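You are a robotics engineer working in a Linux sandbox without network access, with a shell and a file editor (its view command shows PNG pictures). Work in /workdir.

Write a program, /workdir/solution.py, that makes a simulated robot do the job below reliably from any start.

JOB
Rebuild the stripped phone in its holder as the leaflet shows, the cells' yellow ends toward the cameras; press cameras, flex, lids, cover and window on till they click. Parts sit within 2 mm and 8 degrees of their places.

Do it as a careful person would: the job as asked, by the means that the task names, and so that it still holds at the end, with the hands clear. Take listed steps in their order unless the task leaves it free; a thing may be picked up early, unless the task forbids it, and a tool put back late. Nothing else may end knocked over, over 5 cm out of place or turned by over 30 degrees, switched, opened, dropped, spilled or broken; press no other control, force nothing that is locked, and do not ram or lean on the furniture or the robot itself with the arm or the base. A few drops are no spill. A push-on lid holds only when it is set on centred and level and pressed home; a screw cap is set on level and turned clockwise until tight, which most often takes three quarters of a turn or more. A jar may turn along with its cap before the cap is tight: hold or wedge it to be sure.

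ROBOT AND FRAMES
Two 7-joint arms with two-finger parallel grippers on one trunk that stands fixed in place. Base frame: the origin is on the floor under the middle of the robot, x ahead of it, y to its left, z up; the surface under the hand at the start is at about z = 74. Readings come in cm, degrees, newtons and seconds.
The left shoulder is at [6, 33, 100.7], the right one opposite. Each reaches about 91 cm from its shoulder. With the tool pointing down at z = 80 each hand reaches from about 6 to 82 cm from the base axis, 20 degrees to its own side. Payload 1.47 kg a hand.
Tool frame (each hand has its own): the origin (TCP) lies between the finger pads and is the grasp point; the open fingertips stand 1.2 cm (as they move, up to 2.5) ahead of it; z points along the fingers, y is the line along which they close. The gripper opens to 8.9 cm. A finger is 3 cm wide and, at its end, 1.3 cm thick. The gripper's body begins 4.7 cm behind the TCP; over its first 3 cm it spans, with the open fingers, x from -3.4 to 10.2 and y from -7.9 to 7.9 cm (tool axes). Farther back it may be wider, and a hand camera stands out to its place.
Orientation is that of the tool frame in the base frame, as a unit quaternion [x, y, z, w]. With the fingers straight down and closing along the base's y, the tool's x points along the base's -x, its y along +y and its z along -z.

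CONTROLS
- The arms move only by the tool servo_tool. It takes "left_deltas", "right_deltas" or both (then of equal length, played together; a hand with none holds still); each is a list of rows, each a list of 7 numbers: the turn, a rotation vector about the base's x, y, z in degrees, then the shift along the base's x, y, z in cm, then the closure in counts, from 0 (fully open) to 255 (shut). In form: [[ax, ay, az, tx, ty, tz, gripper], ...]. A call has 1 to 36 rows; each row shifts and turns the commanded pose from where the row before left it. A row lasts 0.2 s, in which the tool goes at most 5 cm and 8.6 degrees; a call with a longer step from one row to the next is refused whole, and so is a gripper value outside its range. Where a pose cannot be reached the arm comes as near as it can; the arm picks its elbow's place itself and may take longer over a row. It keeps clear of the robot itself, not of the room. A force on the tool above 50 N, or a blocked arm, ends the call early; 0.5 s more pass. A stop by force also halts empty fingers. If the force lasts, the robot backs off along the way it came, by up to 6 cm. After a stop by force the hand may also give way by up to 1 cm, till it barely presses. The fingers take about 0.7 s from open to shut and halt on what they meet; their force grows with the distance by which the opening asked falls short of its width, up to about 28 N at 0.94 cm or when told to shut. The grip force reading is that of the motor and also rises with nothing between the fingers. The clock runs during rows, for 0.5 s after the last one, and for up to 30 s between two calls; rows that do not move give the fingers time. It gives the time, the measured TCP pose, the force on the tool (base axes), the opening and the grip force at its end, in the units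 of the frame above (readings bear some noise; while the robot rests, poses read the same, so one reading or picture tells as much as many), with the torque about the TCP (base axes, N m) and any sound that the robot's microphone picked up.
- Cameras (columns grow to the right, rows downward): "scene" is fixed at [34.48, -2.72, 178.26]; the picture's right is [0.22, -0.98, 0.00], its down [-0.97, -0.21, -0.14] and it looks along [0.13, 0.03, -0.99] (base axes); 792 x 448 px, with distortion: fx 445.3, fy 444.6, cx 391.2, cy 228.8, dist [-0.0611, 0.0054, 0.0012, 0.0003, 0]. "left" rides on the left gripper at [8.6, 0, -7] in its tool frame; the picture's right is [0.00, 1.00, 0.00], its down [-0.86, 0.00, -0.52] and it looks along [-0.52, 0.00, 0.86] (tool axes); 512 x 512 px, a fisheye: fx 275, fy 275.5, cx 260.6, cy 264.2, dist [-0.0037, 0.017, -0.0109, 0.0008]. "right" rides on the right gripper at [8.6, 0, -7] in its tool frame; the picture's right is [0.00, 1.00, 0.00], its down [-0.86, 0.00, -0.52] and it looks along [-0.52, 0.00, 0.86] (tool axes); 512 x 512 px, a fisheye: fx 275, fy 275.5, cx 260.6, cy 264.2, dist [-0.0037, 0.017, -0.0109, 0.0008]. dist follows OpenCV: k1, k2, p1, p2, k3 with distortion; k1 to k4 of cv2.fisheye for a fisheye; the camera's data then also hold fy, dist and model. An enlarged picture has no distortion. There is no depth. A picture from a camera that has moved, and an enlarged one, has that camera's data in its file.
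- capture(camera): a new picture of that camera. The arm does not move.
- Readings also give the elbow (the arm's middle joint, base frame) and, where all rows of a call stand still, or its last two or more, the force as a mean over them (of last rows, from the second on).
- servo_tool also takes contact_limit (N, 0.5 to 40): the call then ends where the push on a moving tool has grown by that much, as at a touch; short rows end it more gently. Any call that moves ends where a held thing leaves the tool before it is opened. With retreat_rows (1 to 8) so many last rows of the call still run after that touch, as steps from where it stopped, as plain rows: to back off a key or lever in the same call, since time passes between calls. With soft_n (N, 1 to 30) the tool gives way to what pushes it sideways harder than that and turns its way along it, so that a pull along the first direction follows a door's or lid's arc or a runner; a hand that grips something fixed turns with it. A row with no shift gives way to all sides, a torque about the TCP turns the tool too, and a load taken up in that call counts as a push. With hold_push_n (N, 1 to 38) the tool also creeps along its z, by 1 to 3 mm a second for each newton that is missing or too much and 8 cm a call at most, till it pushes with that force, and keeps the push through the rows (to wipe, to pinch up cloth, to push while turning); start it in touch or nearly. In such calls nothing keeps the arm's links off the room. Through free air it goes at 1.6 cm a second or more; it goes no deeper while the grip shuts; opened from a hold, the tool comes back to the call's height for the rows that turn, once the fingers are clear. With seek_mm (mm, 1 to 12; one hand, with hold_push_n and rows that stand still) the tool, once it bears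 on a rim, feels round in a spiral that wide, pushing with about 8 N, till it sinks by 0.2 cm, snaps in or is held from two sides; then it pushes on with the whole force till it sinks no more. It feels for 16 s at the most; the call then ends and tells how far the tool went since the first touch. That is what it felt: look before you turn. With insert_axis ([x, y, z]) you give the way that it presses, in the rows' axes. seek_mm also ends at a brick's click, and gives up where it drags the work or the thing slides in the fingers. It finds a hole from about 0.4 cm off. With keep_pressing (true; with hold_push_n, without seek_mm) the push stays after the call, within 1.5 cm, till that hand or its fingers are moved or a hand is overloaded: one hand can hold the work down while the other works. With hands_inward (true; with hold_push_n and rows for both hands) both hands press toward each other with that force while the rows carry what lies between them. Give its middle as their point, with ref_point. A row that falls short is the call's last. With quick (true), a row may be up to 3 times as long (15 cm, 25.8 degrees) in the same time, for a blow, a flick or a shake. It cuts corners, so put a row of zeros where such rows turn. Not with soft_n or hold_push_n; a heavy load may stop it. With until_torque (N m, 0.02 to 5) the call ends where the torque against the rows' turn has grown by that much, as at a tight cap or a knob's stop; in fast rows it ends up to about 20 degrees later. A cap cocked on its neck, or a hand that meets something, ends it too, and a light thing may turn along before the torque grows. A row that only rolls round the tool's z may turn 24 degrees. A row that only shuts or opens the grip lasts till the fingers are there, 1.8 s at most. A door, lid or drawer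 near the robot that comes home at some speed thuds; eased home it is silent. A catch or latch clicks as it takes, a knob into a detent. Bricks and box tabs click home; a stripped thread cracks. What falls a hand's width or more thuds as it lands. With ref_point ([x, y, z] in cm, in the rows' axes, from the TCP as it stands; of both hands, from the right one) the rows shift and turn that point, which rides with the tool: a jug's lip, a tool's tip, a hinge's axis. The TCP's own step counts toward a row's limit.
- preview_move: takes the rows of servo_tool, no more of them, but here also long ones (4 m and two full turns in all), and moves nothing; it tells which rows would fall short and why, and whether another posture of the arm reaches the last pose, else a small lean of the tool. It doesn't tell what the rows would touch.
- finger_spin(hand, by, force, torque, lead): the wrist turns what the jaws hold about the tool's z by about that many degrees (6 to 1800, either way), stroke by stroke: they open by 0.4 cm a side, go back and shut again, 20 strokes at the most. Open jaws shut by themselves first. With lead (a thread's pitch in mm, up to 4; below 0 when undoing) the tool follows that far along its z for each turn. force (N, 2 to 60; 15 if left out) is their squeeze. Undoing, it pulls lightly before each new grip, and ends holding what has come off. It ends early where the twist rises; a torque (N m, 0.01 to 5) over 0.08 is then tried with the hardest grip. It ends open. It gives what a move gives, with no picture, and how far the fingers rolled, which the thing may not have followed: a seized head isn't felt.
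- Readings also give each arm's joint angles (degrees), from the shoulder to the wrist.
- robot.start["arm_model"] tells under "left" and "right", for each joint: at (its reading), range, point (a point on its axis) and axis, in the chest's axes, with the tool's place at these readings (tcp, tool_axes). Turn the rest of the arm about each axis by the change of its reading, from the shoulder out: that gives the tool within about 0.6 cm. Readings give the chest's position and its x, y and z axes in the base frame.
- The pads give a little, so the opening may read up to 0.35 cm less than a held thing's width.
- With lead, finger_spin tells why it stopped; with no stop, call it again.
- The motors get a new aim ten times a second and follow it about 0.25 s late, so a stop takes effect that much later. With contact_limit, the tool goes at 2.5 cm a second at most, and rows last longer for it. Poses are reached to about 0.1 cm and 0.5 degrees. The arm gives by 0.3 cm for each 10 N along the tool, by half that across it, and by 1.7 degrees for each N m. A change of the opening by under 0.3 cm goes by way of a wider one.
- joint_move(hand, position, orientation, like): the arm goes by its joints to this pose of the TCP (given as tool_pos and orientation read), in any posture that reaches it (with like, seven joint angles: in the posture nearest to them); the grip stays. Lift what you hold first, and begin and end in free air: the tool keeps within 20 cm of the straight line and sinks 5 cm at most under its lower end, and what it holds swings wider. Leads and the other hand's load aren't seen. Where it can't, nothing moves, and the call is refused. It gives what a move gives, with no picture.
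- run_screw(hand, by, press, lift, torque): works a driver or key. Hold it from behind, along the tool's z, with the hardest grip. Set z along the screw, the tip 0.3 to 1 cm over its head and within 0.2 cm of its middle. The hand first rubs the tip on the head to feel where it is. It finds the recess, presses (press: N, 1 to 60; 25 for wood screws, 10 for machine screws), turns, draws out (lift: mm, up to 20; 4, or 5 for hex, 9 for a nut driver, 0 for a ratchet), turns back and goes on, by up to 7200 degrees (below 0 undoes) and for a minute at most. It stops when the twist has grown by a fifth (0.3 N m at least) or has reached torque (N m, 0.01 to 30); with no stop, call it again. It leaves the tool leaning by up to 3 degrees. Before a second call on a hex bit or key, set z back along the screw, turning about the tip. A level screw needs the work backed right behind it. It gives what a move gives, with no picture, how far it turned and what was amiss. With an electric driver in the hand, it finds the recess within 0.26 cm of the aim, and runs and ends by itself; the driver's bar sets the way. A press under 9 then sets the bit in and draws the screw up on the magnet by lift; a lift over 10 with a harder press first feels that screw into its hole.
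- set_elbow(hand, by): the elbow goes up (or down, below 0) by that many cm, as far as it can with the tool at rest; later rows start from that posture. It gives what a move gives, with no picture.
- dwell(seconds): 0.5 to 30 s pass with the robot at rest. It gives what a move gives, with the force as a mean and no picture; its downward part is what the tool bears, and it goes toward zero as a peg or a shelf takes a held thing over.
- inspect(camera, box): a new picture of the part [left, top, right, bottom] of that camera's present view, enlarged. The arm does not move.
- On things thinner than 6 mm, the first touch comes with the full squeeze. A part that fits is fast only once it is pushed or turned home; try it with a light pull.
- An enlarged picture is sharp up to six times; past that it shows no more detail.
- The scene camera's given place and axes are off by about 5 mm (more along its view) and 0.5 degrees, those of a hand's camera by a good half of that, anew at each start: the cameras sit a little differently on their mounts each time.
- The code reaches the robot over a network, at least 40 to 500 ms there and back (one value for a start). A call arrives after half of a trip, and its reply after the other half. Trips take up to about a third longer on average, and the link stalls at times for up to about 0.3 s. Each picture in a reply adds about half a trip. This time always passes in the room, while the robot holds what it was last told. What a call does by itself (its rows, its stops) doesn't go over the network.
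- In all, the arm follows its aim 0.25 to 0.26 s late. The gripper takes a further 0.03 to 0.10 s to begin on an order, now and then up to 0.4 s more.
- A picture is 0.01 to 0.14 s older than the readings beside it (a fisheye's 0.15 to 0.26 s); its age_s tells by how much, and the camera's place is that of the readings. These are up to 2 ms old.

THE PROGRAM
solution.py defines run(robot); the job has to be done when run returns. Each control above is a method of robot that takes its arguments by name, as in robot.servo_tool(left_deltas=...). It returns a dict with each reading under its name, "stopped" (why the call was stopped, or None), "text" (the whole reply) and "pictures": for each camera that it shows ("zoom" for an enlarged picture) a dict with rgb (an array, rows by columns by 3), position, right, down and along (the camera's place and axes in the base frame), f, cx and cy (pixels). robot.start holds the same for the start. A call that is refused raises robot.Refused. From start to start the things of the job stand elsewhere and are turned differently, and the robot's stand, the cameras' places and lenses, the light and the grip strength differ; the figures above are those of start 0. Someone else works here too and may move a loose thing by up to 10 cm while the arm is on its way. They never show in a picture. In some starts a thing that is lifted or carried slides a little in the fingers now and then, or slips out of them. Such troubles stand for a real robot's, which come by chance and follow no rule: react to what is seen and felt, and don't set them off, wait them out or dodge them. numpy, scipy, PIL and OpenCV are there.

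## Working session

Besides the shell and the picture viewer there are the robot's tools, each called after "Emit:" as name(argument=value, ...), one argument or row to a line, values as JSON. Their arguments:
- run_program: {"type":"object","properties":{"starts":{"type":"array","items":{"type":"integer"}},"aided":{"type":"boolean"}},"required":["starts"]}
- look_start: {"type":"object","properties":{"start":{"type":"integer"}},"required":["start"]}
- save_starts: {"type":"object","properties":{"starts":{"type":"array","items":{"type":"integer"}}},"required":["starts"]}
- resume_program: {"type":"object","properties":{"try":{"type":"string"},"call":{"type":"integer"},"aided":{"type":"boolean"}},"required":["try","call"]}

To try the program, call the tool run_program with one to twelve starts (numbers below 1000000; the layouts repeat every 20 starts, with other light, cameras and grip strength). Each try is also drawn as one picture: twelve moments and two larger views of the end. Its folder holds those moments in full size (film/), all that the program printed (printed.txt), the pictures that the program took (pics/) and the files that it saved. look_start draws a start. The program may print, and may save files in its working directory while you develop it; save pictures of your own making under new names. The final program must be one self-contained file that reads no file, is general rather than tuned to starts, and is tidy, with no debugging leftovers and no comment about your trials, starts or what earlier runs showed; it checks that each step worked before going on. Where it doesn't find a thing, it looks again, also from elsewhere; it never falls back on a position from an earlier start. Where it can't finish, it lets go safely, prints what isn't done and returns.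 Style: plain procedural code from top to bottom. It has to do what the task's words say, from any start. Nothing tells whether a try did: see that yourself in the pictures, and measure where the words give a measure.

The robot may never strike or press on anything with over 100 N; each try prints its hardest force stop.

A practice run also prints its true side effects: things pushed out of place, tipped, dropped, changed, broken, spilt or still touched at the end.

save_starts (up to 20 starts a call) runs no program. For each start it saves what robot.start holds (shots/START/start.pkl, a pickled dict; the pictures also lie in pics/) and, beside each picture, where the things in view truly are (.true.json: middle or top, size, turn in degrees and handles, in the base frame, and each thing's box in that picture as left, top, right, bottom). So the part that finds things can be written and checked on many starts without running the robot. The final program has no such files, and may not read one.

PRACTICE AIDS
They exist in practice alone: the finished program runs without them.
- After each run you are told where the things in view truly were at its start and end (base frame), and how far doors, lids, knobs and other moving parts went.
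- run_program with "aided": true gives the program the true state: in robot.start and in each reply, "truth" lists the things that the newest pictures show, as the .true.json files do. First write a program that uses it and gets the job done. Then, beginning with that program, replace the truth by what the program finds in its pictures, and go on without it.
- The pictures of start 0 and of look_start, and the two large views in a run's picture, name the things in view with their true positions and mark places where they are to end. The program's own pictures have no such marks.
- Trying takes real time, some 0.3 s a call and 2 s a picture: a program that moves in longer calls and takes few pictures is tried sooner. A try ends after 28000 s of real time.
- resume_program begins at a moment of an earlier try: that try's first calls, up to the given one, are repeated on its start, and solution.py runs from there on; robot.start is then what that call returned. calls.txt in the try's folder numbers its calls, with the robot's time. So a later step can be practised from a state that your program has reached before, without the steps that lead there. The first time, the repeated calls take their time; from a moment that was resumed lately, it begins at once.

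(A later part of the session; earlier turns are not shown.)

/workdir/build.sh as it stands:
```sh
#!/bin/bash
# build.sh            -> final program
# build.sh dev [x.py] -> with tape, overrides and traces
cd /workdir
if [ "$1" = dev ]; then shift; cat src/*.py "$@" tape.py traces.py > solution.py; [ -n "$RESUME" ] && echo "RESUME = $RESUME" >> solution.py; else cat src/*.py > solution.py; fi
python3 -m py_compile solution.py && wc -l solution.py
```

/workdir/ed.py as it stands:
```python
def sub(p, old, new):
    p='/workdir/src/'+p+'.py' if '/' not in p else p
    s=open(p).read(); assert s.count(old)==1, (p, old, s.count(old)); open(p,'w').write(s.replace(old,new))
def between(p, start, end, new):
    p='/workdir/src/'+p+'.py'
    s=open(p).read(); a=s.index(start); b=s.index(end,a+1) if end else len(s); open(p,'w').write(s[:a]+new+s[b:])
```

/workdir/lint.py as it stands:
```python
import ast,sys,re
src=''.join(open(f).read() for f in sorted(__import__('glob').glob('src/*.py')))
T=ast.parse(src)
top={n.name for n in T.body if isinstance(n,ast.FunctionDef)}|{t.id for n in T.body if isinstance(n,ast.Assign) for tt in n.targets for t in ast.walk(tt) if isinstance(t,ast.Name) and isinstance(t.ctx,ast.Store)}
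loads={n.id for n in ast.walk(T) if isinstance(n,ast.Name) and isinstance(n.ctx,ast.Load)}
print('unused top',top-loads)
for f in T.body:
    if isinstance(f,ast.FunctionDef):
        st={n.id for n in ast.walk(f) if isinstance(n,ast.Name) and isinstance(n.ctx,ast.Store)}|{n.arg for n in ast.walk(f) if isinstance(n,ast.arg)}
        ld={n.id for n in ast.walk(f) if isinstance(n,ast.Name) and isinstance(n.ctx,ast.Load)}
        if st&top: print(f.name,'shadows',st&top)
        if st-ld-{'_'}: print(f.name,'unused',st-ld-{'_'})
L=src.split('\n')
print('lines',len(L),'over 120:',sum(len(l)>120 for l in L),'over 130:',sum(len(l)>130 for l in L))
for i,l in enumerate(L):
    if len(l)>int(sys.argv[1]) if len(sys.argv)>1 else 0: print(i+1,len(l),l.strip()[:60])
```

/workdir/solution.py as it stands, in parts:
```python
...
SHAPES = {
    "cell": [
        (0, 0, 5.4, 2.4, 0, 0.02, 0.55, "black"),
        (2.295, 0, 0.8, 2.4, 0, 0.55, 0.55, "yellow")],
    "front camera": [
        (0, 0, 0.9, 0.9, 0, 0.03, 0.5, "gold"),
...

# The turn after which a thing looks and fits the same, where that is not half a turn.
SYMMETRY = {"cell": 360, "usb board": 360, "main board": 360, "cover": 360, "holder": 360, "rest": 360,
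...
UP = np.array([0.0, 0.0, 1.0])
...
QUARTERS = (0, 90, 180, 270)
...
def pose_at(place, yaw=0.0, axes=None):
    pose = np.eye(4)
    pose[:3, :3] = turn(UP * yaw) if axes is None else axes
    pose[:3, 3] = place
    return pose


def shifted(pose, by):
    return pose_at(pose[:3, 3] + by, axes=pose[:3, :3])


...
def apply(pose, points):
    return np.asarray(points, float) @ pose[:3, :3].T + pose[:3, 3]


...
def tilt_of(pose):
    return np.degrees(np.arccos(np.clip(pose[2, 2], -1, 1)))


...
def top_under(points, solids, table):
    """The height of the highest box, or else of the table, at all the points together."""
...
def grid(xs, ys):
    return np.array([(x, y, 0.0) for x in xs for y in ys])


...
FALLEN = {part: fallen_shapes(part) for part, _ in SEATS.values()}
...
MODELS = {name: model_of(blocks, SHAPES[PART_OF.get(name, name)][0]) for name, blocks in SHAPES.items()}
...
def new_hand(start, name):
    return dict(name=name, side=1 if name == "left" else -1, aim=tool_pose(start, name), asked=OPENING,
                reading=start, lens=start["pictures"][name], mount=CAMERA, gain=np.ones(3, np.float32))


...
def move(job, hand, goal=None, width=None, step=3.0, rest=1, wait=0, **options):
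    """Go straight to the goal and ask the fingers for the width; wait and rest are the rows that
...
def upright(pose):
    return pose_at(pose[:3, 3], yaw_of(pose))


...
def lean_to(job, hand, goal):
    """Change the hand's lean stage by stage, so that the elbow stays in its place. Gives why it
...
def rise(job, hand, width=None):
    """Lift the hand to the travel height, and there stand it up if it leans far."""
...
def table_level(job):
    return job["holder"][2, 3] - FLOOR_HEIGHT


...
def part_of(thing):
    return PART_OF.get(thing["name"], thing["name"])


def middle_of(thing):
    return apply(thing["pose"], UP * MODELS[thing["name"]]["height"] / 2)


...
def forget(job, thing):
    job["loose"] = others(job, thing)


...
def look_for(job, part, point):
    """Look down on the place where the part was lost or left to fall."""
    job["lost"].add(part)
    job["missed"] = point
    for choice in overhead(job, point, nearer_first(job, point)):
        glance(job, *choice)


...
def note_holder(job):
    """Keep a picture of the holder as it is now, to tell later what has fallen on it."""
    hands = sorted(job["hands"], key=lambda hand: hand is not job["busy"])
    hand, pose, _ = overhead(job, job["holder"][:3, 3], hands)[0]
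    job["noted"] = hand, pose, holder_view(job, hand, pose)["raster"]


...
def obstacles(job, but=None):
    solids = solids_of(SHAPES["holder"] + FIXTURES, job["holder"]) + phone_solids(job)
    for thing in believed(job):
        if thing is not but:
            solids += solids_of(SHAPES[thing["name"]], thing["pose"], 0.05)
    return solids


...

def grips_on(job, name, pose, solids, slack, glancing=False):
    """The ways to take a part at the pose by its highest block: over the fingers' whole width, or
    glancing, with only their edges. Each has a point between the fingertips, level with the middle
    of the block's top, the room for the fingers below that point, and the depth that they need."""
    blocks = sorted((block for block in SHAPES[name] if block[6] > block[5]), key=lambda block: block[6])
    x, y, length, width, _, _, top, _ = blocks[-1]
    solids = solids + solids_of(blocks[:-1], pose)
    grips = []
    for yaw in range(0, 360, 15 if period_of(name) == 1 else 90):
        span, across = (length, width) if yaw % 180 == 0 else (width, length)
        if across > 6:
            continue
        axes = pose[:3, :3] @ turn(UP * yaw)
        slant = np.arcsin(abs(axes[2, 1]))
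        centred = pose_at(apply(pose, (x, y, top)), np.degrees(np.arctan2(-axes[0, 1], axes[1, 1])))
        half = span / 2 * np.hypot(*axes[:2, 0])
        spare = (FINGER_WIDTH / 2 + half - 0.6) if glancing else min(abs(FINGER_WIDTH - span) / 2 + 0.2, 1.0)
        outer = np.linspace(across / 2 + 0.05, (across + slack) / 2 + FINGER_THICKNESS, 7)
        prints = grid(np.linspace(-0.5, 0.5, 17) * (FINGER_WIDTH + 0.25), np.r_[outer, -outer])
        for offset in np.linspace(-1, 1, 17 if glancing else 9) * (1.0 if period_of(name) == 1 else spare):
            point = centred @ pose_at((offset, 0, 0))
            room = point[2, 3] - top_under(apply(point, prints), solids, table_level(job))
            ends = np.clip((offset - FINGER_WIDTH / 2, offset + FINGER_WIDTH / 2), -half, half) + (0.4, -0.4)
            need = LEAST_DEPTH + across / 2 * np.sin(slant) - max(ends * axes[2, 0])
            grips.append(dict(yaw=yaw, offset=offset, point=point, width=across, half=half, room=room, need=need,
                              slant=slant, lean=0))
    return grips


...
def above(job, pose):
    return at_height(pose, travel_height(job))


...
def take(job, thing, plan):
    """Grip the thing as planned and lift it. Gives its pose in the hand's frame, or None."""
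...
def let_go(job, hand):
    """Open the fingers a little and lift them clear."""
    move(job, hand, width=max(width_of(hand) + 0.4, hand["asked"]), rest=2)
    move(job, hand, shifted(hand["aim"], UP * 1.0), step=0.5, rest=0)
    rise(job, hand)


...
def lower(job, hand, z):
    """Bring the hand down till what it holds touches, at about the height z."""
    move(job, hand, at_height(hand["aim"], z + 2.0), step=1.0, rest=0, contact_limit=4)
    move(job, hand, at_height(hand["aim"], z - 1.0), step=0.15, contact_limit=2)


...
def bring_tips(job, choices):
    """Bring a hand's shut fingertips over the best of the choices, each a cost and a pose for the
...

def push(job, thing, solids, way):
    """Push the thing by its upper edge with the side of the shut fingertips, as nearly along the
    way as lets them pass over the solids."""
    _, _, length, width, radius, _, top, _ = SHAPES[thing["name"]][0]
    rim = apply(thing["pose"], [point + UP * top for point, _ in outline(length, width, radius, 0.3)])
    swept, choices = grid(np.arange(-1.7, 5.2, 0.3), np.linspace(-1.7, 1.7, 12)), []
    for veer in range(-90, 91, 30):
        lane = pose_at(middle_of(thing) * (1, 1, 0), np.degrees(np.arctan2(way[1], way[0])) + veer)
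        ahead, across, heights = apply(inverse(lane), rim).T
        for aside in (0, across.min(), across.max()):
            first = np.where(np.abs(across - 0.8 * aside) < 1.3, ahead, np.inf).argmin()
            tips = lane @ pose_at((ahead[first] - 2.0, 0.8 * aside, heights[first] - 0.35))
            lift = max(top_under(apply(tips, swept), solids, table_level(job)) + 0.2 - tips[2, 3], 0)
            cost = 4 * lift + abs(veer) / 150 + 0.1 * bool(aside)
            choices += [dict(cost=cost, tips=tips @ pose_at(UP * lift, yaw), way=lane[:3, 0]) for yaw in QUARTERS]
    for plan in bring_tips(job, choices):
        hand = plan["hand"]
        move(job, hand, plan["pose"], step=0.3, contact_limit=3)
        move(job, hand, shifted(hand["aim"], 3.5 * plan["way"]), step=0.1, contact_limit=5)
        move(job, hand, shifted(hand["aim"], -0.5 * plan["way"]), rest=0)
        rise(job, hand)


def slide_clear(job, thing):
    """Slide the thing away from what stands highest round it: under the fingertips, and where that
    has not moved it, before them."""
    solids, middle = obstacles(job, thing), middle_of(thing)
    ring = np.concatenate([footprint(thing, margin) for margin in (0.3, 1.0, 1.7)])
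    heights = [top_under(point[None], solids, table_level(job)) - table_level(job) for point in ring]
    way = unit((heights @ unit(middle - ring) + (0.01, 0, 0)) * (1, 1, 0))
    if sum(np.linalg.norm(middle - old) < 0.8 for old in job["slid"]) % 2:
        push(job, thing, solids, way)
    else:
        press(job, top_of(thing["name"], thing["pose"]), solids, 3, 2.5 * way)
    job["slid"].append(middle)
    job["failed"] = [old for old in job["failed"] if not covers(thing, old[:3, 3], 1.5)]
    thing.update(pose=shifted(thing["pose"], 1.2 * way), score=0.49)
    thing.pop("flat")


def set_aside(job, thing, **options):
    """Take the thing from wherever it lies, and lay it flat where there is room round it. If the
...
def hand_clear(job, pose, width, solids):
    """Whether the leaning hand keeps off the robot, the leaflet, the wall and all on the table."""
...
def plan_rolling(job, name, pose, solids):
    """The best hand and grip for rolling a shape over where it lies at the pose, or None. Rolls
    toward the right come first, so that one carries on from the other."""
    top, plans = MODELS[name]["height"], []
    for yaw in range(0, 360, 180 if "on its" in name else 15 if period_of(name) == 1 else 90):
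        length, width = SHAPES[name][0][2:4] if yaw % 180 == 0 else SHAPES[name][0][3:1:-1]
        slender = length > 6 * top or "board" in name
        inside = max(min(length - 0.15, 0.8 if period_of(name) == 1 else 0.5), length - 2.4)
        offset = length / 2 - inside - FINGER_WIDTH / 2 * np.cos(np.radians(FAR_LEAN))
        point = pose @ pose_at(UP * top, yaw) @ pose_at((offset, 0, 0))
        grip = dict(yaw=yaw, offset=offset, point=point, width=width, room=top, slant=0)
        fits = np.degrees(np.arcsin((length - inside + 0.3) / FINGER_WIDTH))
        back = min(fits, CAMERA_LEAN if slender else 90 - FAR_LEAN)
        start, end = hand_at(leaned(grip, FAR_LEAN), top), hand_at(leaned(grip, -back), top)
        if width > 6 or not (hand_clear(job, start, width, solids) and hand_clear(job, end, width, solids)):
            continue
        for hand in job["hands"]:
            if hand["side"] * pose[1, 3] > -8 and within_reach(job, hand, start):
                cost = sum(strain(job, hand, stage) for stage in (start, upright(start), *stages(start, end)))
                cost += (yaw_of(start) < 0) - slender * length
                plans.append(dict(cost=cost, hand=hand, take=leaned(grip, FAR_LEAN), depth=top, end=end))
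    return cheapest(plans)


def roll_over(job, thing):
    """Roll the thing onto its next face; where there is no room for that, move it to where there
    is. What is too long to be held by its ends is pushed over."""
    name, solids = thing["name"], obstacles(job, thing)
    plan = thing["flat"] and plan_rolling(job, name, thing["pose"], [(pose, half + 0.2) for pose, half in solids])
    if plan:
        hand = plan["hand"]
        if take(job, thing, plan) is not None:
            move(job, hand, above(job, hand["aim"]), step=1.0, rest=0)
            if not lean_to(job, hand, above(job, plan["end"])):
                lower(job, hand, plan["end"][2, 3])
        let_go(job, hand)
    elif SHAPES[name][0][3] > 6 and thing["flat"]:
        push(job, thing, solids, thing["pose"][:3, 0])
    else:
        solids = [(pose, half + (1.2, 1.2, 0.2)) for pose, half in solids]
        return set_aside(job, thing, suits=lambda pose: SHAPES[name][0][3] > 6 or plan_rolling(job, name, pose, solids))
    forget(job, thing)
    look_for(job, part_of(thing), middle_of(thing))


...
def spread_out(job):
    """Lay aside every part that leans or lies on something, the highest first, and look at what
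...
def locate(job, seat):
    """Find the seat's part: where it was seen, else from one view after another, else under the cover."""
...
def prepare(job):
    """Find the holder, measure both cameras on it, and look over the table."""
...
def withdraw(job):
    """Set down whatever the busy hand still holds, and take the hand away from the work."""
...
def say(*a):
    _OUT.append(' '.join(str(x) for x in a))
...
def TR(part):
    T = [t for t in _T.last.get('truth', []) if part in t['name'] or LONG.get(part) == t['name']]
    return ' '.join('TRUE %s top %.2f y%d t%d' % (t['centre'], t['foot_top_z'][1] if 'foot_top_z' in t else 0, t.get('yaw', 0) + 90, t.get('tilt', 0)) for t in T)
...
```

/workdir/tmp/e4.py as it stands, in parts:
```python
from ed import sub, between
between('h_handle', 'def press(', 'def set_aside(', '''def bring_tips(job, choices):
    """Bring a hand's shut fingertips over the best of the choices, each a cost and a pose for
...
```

View /workdir/tmp/m.png

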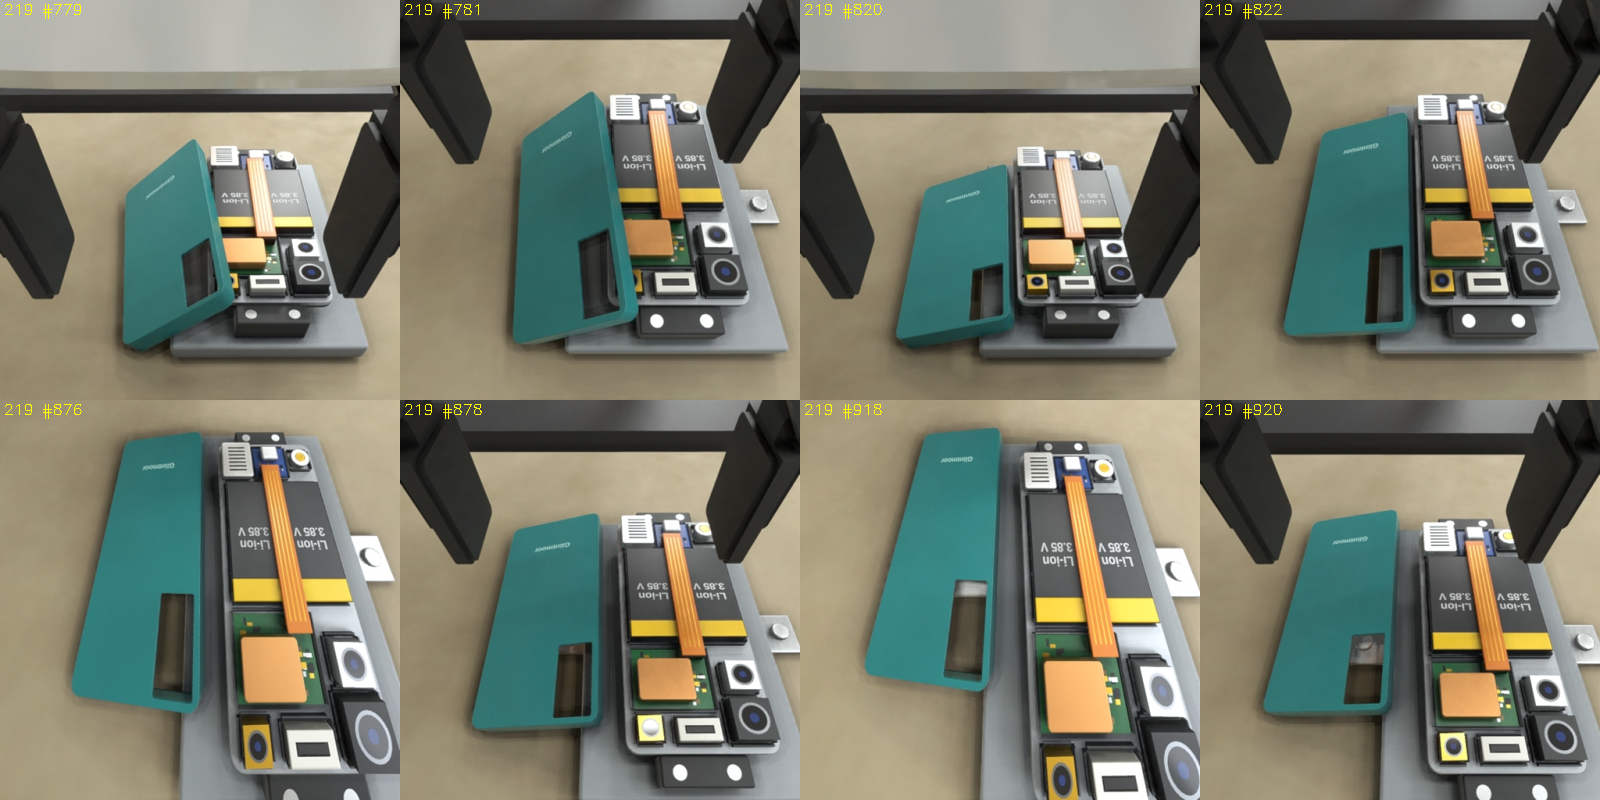

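```bash
cd /workdir && cp -r src tmp/src_036 && cat > /tmp/e3.py <<'E'
from ed import *
between('h_handle','def push(','def slide_clear(','''def push(job, thing, solids, way):
    """Push the thing square-on with the side of the shut fingertips, as nearly along the way as
    lets them pass over the solids."""
    length, width, top = *SHAPES[thing["name"]][0][2:4], MODELS[thing["name"]]["height"]
    stroke, choices = 2.8 + max(length, width) / 4, []
    swept = grid(np.arange(-1.7, stroke + 1.7, 0.3), np.linspace(-1.7, 1.7, 12))
    for yaw, aside in product(QUARTERS, (0, -0.3, 0.3)):
        along, across = (length, width) if yaw % 180 == 0 else (width, length)
        edge = upright(thing["pose"] @ pose_at(UP * top, yaw) @ pose_at((-along / 2, aside * across, 0)))
        tips = edge @ pose_at((-2.0, 0, 0))
        room = edge[2, 3] - top_under(apply(tips, swept), solids, table_level(job)) - 0.2
        cost = 4 * max(0.3 - room, 0) + 0.5 * (1 - way @ edge[:3, 0]) ** 2 + 0.5 * abs(aside)
        choices += [dict(cost=cost, tips=tips @ pose_at(-UP * min(room, 0.6), roll), way=edge[:3, 0]) for roll in QUARTERS]
    for plan in bring_tips(job, choices):
        hand = plan["hand"]
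        if not move(job, hand, plan["pose"], step=0.3, contact_limit=3)["stopped"]:
            move(job, hand, shifted(hand["aim"], stroke * plan["way"]), step=0.1, contact_limit=5)
            move(job, hand, shifted(hand["aim"], -0.5 * plan["way"]), rest=0)
        rise(job, hand)


''')
sub('h_handle','''    """Slide the thing away from what stands highest round it: under the fingertips, and where that
    has not moved it, before them."""''','''    """Slide the thing away from what stands highest round it: under the fingertips or, if it is
    large and slopes, before them. Where one has not moved it, the other is tried."""''')
sub('h_handle','''    if sum(np.linalg.norm(middle - old) < 0.8 for old in job["slid"]) % 2:
''','''    slopes = MODELS[thing["name"]]["radius"] > 2.5 and tilt_of(thing["pose"]) > 8
    if sum(np.linalg.norm(middle - old) < 0.8 for old in job["slid"]) % 2 != slopes:
''')
sub('b_shapes','''# The turn after which''','''# A fallen flex can be held only by its two ends; a block that reaches over both stands for it.
BY_THE_ENDS = {"flex upside down": (0, 0, 7.4, 0.9, 0, 0.05, 0.5, None),
               "flex on its side": (0.25, 0, 0.5, 7.4, 0, 0.05, 0.95, None)}

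# The turn after which''')
sub('h_handle','''def grips_on(''','''def holds_across(name, width):
    return (width > 7) == (name in BY_THE_ENDS)


def grips_on(''')
sub('h_handle','''    x, y, length, width, _, _, top, _ = blocks[-1]
''','''    x, y, length, width, _, _, top, _ = BY_THE_ENDS.get(name, blocks[-1])
''')
sub('h_handle','''        if across > 6:
''','''        if not holds_across(name, across):
''')
sub('h_handle','''    top, plans = MODELS[name]["height"], []
''','''    body, top, plans = BY_THE_ENDS.get(name, SHAPES[name][0]), MODELS[name]["height"], []
''')
sub('h_handle','''        length, width = SHAPES[name][0][2:4] if yaw % 180 == 0 else SHAPES[name][0][3:1:-1]
''','''        length, width = body[2:4] if yaw % 180 == 0 else body[3:1:-1]
''')
sub('h_handle','''point = pose @ pose_at(UP * top, yaw) @ pose_at((offset, 0, 0))''','''point = pose @ pose_at((*body[:2], top), yaw) @ pose_at((offset, 0, 0))''')
sub('h_handle','''        if width > 6 or not (hand_clear(job, start, width, solids) and hand_clear(job, end, width, solids)):
''','''        if not holds_across(name, width) or not all(hand_clear(job, stage, width, solids) for stage in (start, end)):
''')
between('h_handle','def roll_over(',None,'''def roll_over(job, thing):
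    """Roll the thing onto its next face; where there is no room for that, move it to where there is."""
    name, solids = thing["name"], obstacles(job, thing)
    plan = thing["flat"] and plan_rolling(job, name, thing["pose"], [(pose, half + 0.2) for pose, half in solids])
    if not plan:
        solids = [(pose, half + (1.2, 1.2, 0.2)) for pose, half in solids]
        return set_aside(job, thing, suits=lambda pose: plan_rolling(job, name, pose, solids))
    hand = plan["hand"]
    if take(job, thing, plan) is not None:
        move(job, hand, above(job, hand["aim"]), step=1.0, rest=0)
        if not lean_to(job, hand, above(job, plan["end"])):
            lower(job, hand, plan["end"][2, 3])
    let_go(job, hand)
    forget(job, thing)
    look_for(job, part_of(thing), middle_of(thing))
''')
E
PYTHONPATH=. python3 /tmp/e3.py && python3 lint.py 120 && cat > exp12.py <<'E'

# roll the flex right round by its ends, to practise righting it
def run(robot):
    hands = [new_hand(robot.start, name) for name in ("right", "left")]
    job = dict(robot=robot, hands=hands, busy=None, holder=None, filled=[], loose=[], lost=set(), failed=[], slid=[], clicks=0)
    prepare(job); spread_out(job)
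    note_holder(job)
    thing = locate(job, 'flex')
    BY_THE_ENDS['flex'] = (0, 0, 7.4, 1.0, 0, 0, 0.55, None)
    for _ in range(3):
        roll_over(job, thing)
        thing = locate(job, 'flex')
        if thing['name'] != 'flex': break
    del BY_THE_ENDS['flex']
    moved = set()
    for _ in range(12):
        if thing is None or thing['name'] == 'flex': break
        if thing['name'] not in moved:
            moved.add(thing['name']); set_aside(job, thing)
        else: roll_over(job, thing)
        thing = locate(job, 'flex')
    say('#%d END' % len(_T.log), thing and thing['name'], TR('flex'))
    withdraw(job)
E
./build.sh dev exp12.py; python3 - <<'E'
exec(open('/workdir/solution.py').read())
for n in ('flex','flex upside down','flex on its side','cover upside down'): print(n,SHAPES[n],MODELS[n]['height'],MODELS[n]['radius'])
print(FALLEN['flex'].keys(), FALLEN['cover'].keys())
E
```

```text
unused top {'run'}
lines 2107 over 120: 1 over 130: 0
1690 123 choices += [dict(cost=cost, tips=tips @ pose_at(-UP * min(ro
2226 solution.py
flex [(0, 0, 7.4, 1.0, 0, 0.5, 0.55, 'orange')] 0.55 3.733630940518894
flex upside down [(np.float64(0.0), np.float64(0.0), np.float64(7.4), np.float64(1.0), 0, np.float64(0.0), np.float64(0.05), 'orange'), (-3.425, 0, 0.55, 0.9, 0, 0.05, 0.5, 'black'), (3.425, 0, 0.55, 0.9, 0, 0.05, 0.5, 'black')] 0.5 3.733630940518894
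flex on its side [(np.float64(0.0), np.float64(0.0), np.float64(0.05), np.float64(7.4), 0, np.float64(0.0), np.float64(1.0), 'orange'), (0.25, -3.425, 0.45, 0.55, 0, 0.05, 0.95, 'black'), (0.25, 3.425, 0.45, 0.55, 0, 0.05, 0.95, 'black')] 1.0 3.7000844584955086
cover upside down [(np.float64(0.0), np.float64(0.0), np.float64(12.8), np.float64(5.9), 0.55, np.float64(0.0), np.float64(0.92), 'teal'), (0, 0, 12.48, 5.58, 0.3, 0.92, 0.92, 'teal')] 0.92 7.047162549565606
dict_keys(['flex upside down', 'flex on its side']) dict_keys(['cover upside down'])
```

Emit:
run_program(
  starts=[60,63,64,66,71,78],
  aided=true,
)

```text
start 60: the program ran to its end; ended at 994 s after 478 calls; force stops 0; side effects: none; picture: runs/037_start60/film.png
truly, at the start (base frame, cm): battery cell middle [50.4, -20.3, 74.3], turned 76.0 degrees; battery cell middle [48.6, 17.2, 74.3], turned -134.0 degrees; earpiece middle [73.3, -13.8, 74.3], turned -9.0 degrees; main board middle [66.1, 20.4, 74.3], turned 138.0 degrees; usb board middle [54.8, 19.4, 74.3], turned 140.0 degrees; loudspeaker middle [40.8, 0.5, 74.3], turned 135.0 degrees; vibration motor middle [43.1, -14.0, 74.3], turned 133.0 degrees; wide camera middle [57.1, -13.8, 74.4], turned -172.0 degrees; zoom camera middle [43.9, 24.8, 74.4], turned 138.0 degrees; flex bridge middle [63.3, -12.5, 74.3], turned 46.0 degrees; copper shield lid middle [41.0, 1.7, 74.6], turned -139.0 degrees; speaker lid middle [49.4, 9.0, 74.2], turned 138.0 degrees; teal back cover middle [64.5, -28.8, 74.5], turned 87.0 degrees; camera window middle [72.6, -19.9, 74.2], turned 155.0 degrees; end guide middle [41.8, 42.5, 75.1], turned -87.0 degrees; end guide middle [48.0, 42.6, 75.1], turned -94.0 degrees
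truly, at the end (base frame, cm): battery cell middle [50.5, -20.2, 74.3], turned 76.0 degrees; battery cell middle [48.6, 17.2, 74.3], turned -134.0 degrees; earpiece middle [73.3, -13.8, 74.3], turned -9.0 degrees; main board middle [66.1, 20.4, 74.3], turned 138.0 degrees; usb board middle [54.8, 19.4, 74.3], turned 140.0 degrees; loudspeaker middle [40.9, 0.5, 74.3], turned 135.0 degrees; vibration motor middle [43.1, -14.0, 74.3], turned 133.0 degrees; front camera middle [65.0, -20.2, 74.3], turned 32.0 degrees; wide camera middle [57.1, -13.8, 74.4], turned -172.0 degrees; zoom camera middle [43.9, 24.8, 74.4], turned 138.0 degrees; flex bridge middle [42.9, -27.8, 74.3], turned -124.0 degrees; copper shield lid middle [40.7, 7.6, 74.2], turned -11.0 degrees; speaker lid middle [49.4, 9.0, 74.2], turned 138.0 degrees; teal back cover middle [64.5, -28.8, 74.5], turned 87.0 degrees; camera window middle [72.6, -19.9, 74.2], turned 155.0 degrees; laminating mould middle [48.0, 62.5, 76.6], turned -90.0 degrees
cpu 203 calls 478 t 994

start 63: the program ran to its end; ended at 119 s after 73 calls; force stops 0; side effects: none; picture: runs/037_start63/film.png
truly, at the start (base frame, cm): battery cell middle [39.6, 10.3, 74.3], turned -26.0 degrees; battery cell middle [70.2, 19.6, 74.3], turned 175.0 degrees; earpiece middle [58.0, 9.8, 74.3], turned 116.0 degrees; main board middle [35.1, -1.2, 74.3], turned -137.0 degrees; usb board middle [33.9, -29.3, 74.3], turned 150.0 degrees; loudspeaker middle [54.6, 11.6, 74.3], turned 162.0 degrees; vibration motor middle [37.0, -12.5, 74.3], turned 6.0 degrees; front camera middle [69.4, 2.2, 74.3], turned -97.0 degrees; wide camera middle [69.4, 8.7, 74.4], turned 9.0 degrees; zoom camera middle [43.2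, 3.8, 74.4], turned 137.0 degrees; flex bridge middle [69.7, -14.8, 74.3], turned 21.0 degrees; copper shield lid middle [61.8, 11.9, 74.2], turned 13.0 degrees; speaker lid middle [73.8, 9.1, 74.2], turned 91.0 degrees; teal back cover middle [55.0, -27.9, 74.5], turned -107.0 degrees; camera window middle [43.6, -17.1, 74.2], turned 117.0 degrees; end guide middle [43.0, 37.6, 75.1], turned -94.0 degrees
truly, at the end (base frame, cm): battery cell middle [39.6, 10.3, 74.3], turned -26.0 degrees; battery cell middle [70.2, 19.6, 74.3], turned 175.0 degrees; earpiece middle [58.0, 9.8, 74.3], turned 116.0 degrees; main board middle [35.1, -1.2, 74.3], turned -137.0 degrees; usb board middle [33.9, -29.3, 74.3], turned 150.0 degrees; loudspeaker middle [54.6, 11.6, 74.3], turned 162.0 degrees; vibration motor middle [37.0, -12.5, 74.3], turned 6.0 degrees; wide camera middle [69.4, 8.7, 74.4], turned 9.0 degrees; zoom camera middle [43.2, 3.8, 74.4], turned 137.0 degrees; flex bridge middle [69.7, -14.8, 74.3], turned 21.0 degrees; copper shield lid middle [61.8, 11.9, 74.2], turned 13.0 degrees; speaker lid middle [73.8, 9.1, 74.2], turned 91.0 degrees; teal back cover middle [55.0, -27.9, 74.5], turned -107.0 degrees; camera window middle [43.6, -17.1, 74.2], turned 117.0 degrees; laminating mould middle [43.0, 57.5, 76.6], turned -90.0 degrees; end guide middle [36.8, 37.5, 75.1], turned -87.0 degrees
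cpu 25 calls 73 t 119

start 64: the program ran to its end; ended at 946 s after 416 calls; force stops 0; side effects: none; picture: runs/037_start64/film.png
truly, at the start (base frame, cm): battery cell middle [38.7, 11.7, 74.3], turned -6.0 degrees; battery cell middle [46.5, 11.7, 74.3], turned 147.0 degrees; earpiece middle [39.6, -13.8, 74.3], turned -166.0 degrees; main board middle [46.5, -17.7, 74.3], turned -167.0 degrees; usb board middle [25.1, -13.9, 74.3], turned 101.0 degrees; loudspeaker middle [24.7, -2.4, 74.3], turned 93.0 degrees; vibration motor middle [32.6, -20.4, 74.3], turned 69.0 degrees; front camera middle [33.9, 6.5, 74.3], turned -25.0 degrees; wide camera middle [25.3, 7.4, 74.4], turned -5.0 degrees; zoom camera middle [54.1, 17.7, 74.4], turned 175.0 degrees; flex bridge middle [58.1, -16.8, 74.3], turned 84.0 degrees; copper shield lid middle [35.2, 17.3, 74.2], turned -10.0 degrees; speaker lid middle [51.9, -21.0, 74.2], turned -81.0 degrees; teal back cover middle [32.2, -32.3, 74.5], turned 120.0 degrees; camera window middle [34.3, -16.0, 74.2], turned 25.0 degrees; parts rest middle [53.5, -5.0, 74.5], turned -90.0 degrees
truly, at the end (base frame, cm): battery cell middle [38.7, 11.7, 74.3], turned -6.0 degrees; battery cell middle [46.5, 11.7, 74.3], turned 147.0 degrees; earpiece middle [39.6, -13.8, 74.3], turned -166.0 degrees; main board middle [46.5, -17.7, 74.3], turned -167.0 degrees; usb board middle [25.1, -13.9, 74.3], turned 101.0 degrees; loudspeaker middle [24.7, -2.4, 74.3], turned 93.0 degrees; vibration motor middle [32.6, -20.4, 74.3], turned 69.0 degrees; front camera middle [33.9, 6.5, 74.3], turned -25.0 degrees; wide camera middle [25.3, 7.4, 74.4], turned -5.0 degrees; zoom camera middle [54.1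, 17.7, 74.4], turned 175.0 degrees; flex bridge middle [47.6, -30.5, 74.3], turned 82.0 degrees; copper shield lid middle [35.2, 17.3, 74.2], turned -10.0 degrees; speaker lid middle [51.9, -21.0, 74.2], turned -81.0 degrees; teal back cover middle [32.2, -32.3, 74.5], turned 120.0 degrees; camera window middle [34.3, -16.0, 74.2], turned 25.0 degrees; laminating mould middle [33.0, 57.5, 76.6], turned -90.0 degrees
cpu 317 calls 416 t 946

start 66: the program ran to its end; ended at 1038 s after 470 calls; force stops 0; side effects: none; picture: runs/037_start66/film.png
truly, at the start (base frame, cm): battery cell middle [41.3, 19.5, 74.3], turned 40.0 degrees; battery cell middle [52.9, 5.0, 74.3], turned 4.0 degrees; earpiece middle [47.9, 7.9, 74.3], turned -76.0 degrees; main board middle [48.8, 13.5, 74.3], turned 176.0 degrees; usb board middle [41.9, -22.5, 74.3], turned 170.0 degrees; loudspeaker middle [51.9, -24.1, 74.3], turned -114.0 degrees; front camera middle [46.5, 3.1, 74.3], turned -178.0 degrees; wide camera middle [36.9, -0.1, 74.4], turned -124.0 degrees; zoom camera middle [51.2, 17.0, 74.4], turned 177.0 degrees; flex bridge middle [58.9, -26.9, 74.3], turned 114.0 degrees; copper shield lid middle [50.7, 25.7, 74.2], turned -58.0 degrees; speaker lid middle [52.1, -7.6, 74.8], turned 178.0 degrees; teal back cover middle [38.6, -35.3, 74.5], turned -39.0 degrees; camera window middle [62.7, 7.4, 74.2], turned -59.0 degrees; parts rest middle [58.5, -10.0, 74.5], turned -90.0 degrees; end guide middle [44.2, 32.5, 75.1], turned -88.0 degrees
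truly, at the end (base frame, cm): battery cell middle [41.3, 19.5, 74.3], turned 40.0 degrees; battery cell middle [52.9, 5.0, 74.3], turned 4.0 degrees; earpiece middle [47.9, 7.9, 74.3], turned -76.0 degrees; main board middle [48.8, 13.5, 74.3], turned 176.0 degrees; usb board middle [41.9, -22.5, 74.3], turned 170.0 degrees; loudspeaker middle [51.9, -24.1, 74.3], turned -114.0 degrees; vibration motor middle [64.5, -14.8, 74.3], turned -37.0 degrees; front camera middle [46.5, 3.1, 74.3], turned -178.0 degrees; wide camera middle [36.9, -0.1, 74.4], turned -124.0 degrees; zoom camera middle [51.2, 17.0, 74.4], turned 177.0 degrees; flex bridge middle [52.4, -35.7, 74.3], turned 140.0 degrees; copper shield lid middle [50.7, 25.7, 74.2], turned -58.0 degrees; speaker lid middle [50.7, -19.3, 74.2], turned -81.0 degrees; teal back cover middle [38.6, -35.3, 74.5], turned -39.0 degrees; camera window middle [62.7, 7.4, 74.2], turned -59.0 degrees; laminating mould middle [38.0, 52.5, 76.6], turned -90.0 degrees
cpu 201 calls 470 t 1038

start 71: the program ran to its end; ended at 416 s after 236 calls; force stops 0; side effects: none; picture: runs/037_start71/film.png
truly, at the start (base frame, cm): battery cell middle [24.1, -11.7, 74.3], turned 170.0 degrees; battery cell middle [48.4, 6.6, 74.3], turned 92.0 degrees; earpiece middle [62.2, -1.6, 74.3], turned 135.0 degrees; main board middle [33.8, 4.1, 74.3], turned -10.0 degrees; usb board middle [40.7, 7.6, 74.3], turned -102.0 degrees; loudspeaker middle [45.1, -17.7, 74.3], turned -37.0 degrees; vibration motor middle [60.2, 5.1, 74.3], turned -116.0 degrees; front camera middle [49.6, 20.7, 74.3], turned 158.0 degrees; wide camera middle [26.0, -3.3, 74.4], turned -79.0 degrees; zoom camera middle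 [36.6, 16.3, 74.4], turned -98.0 degrees; flex bridge middle [33.5, -19.2, 74.3], turned -173.0 degrees; copper shield lid middle [45.2, -10.6, 74.9], turned -83.0 degrees; speaker lid middle [50.5, -19.3, 74.2], turned 158.0 degrees; teal back cover middle [32.2, -32.3, 74.5], turned -17.0 degrees; camera window middle [41.3, 21.8, 74.2], turned -137.0 degrees; thumb nut middle [53.0, 32.7, 74.8], turned 90.0 degrees
truly, at the end (base frame, cm): battery cell middle [24.1, -11.7, 74.3], turned 170.0 degrees; battery cell middle [48.4, 6.6, 74.3], turned 92.0 degrees; earpiece middle [62.2, -1.6, 74.3], turned 135.0 degrees; main board middle [33.8, 4.1, 74.3], turned -10.0 degrees; usb board middle [40.7, 7.6, 74.3], turned -102.0 degrees; loudspeaker middle [45.2, -17.7, 74.3], turned -36.0 degrees; vibration motor middle [60.2, 5.1, 74.3], turned -116.0 degrees; front camera middle [49.6, 20.7, 74.3], turned 158.0 degrees; wide camera middle [26.0, -3.3, 74.4], turned -79.0 degrees; zoom camera middle [36.6, 16.3, 74.4], turned -98.0 degrees; flex bridge middle [45.6, -28.7, 74.3], turned -100.0 degrees; copper shield lid middle [38.5, -17.1, 74.2], turned 0.0 degrees; speaker lid middle [50.5, -19.3, 74.2], turned 158.0 degrees; teal back cover middle [32.2, -32.3, 74.5], turned -17.0 degrees; camera window middle [41.3, 21.8, 74.2], turned -137.0 degrees; laminating mould middle [33.0, 57.5, 76.6], turned -90.0 degrees
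cpu 80 calls 236 t 416

start 78: the program ran to its end; ended at 596 s after 319 calls; force stops 0; side effects: none; picture: runs/037_start78/film.png
truly, at the start (base frame, cm): battery cell middle [61.4, 4.7, 74.3], turned 36.0 degrees; battery cell middle [24.0, -7.0, 74.3], turned 167.0 degrees; earpiece middle [28.2, 7.9, 74.3], turned -8.0 degrees; main board middle [54.0, 12.7, 74.3], turned -97.0 degrees; usb board middle [43.9, -15.7, 74.3], turned -19.0 degrees; loudspeaker middle [44.1, -28.4, 74.3], turned 81.0 degrees; vibration motor middle [25.7, -14.6, 74.3], turned -165.0 degrees; front camera middle [40.1, 20.4, 74.3], turned -127.0 degrees; wide camera middle [50.9, -18.0, 74.4], turned -167.0 degrees; zoom camera middle [32.4, 2.9, 74.4], turned 28.0 degrees; flex bridge middle [61.1, -17.7, 74.3], turned 55.0 degrees; copper shield lid middle [40.0, 6.2, 74.2], turned -15.0 degrees; speaker lid middle [30.7, -13.2, 74.2], turned -141.0 degrees; teal back cover middle [29.7, -26.0, 74.5], turned 62.0 degrees; camera window middle [47.6, -9.3, 74.9], turned -119.0 degrees; thumb nut middle [53.0, 32.7, 74.8], turned 90.0 degrees
truly, at the end (base frame, cm): battery cell middle [61.4, 4.7, 74.3], turned 36.0 degrees; battery cell middle [24.0, -7.0, 74.3], turned 167.0 degrees; earpiece middle [28.2, 7.9, 74.3], turned -8.0 degrees; main board middle [54.0, 12.7, 74.3], turned -97.0 degrees; usb board middle [43.9, -15.7, 74.3], turned -19.0 degrees; loudspeaker middle [44.1, -28.4, 74.3], turned 81.0 degrees; vibration motor middle [25.7, -14.6, 74.3], turned -165.0 degrees; front camera middle [40.1, 20.4, 74.3], turned -127.0 degrees; wide camera middle [45.9, -22.9, 74.4], turned 177.0 degrees; zoom camera middle [32.4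, 2.9, 74.4], turned 28.0 degrees; flex bridge middle [43.5, 14.9, 74.3], turned -103.0 degrees; copper shield lid middle [40.0, 6.2, 74.2], turned -15.0 degrees; speaker lid middle [30.7, -13.2, 74.2], turned -141.0 degrees; teal back cover middle [29.7, -26.0, 74.5], turned 62.0 degrees; camera window middle [50.6, -10.2, 74.2], turned -131.0 degrees; laminating mould middle [33.0, 57.5, 76.6], turned -90.0 degrees
cpu 126 calls 319 t 596
```

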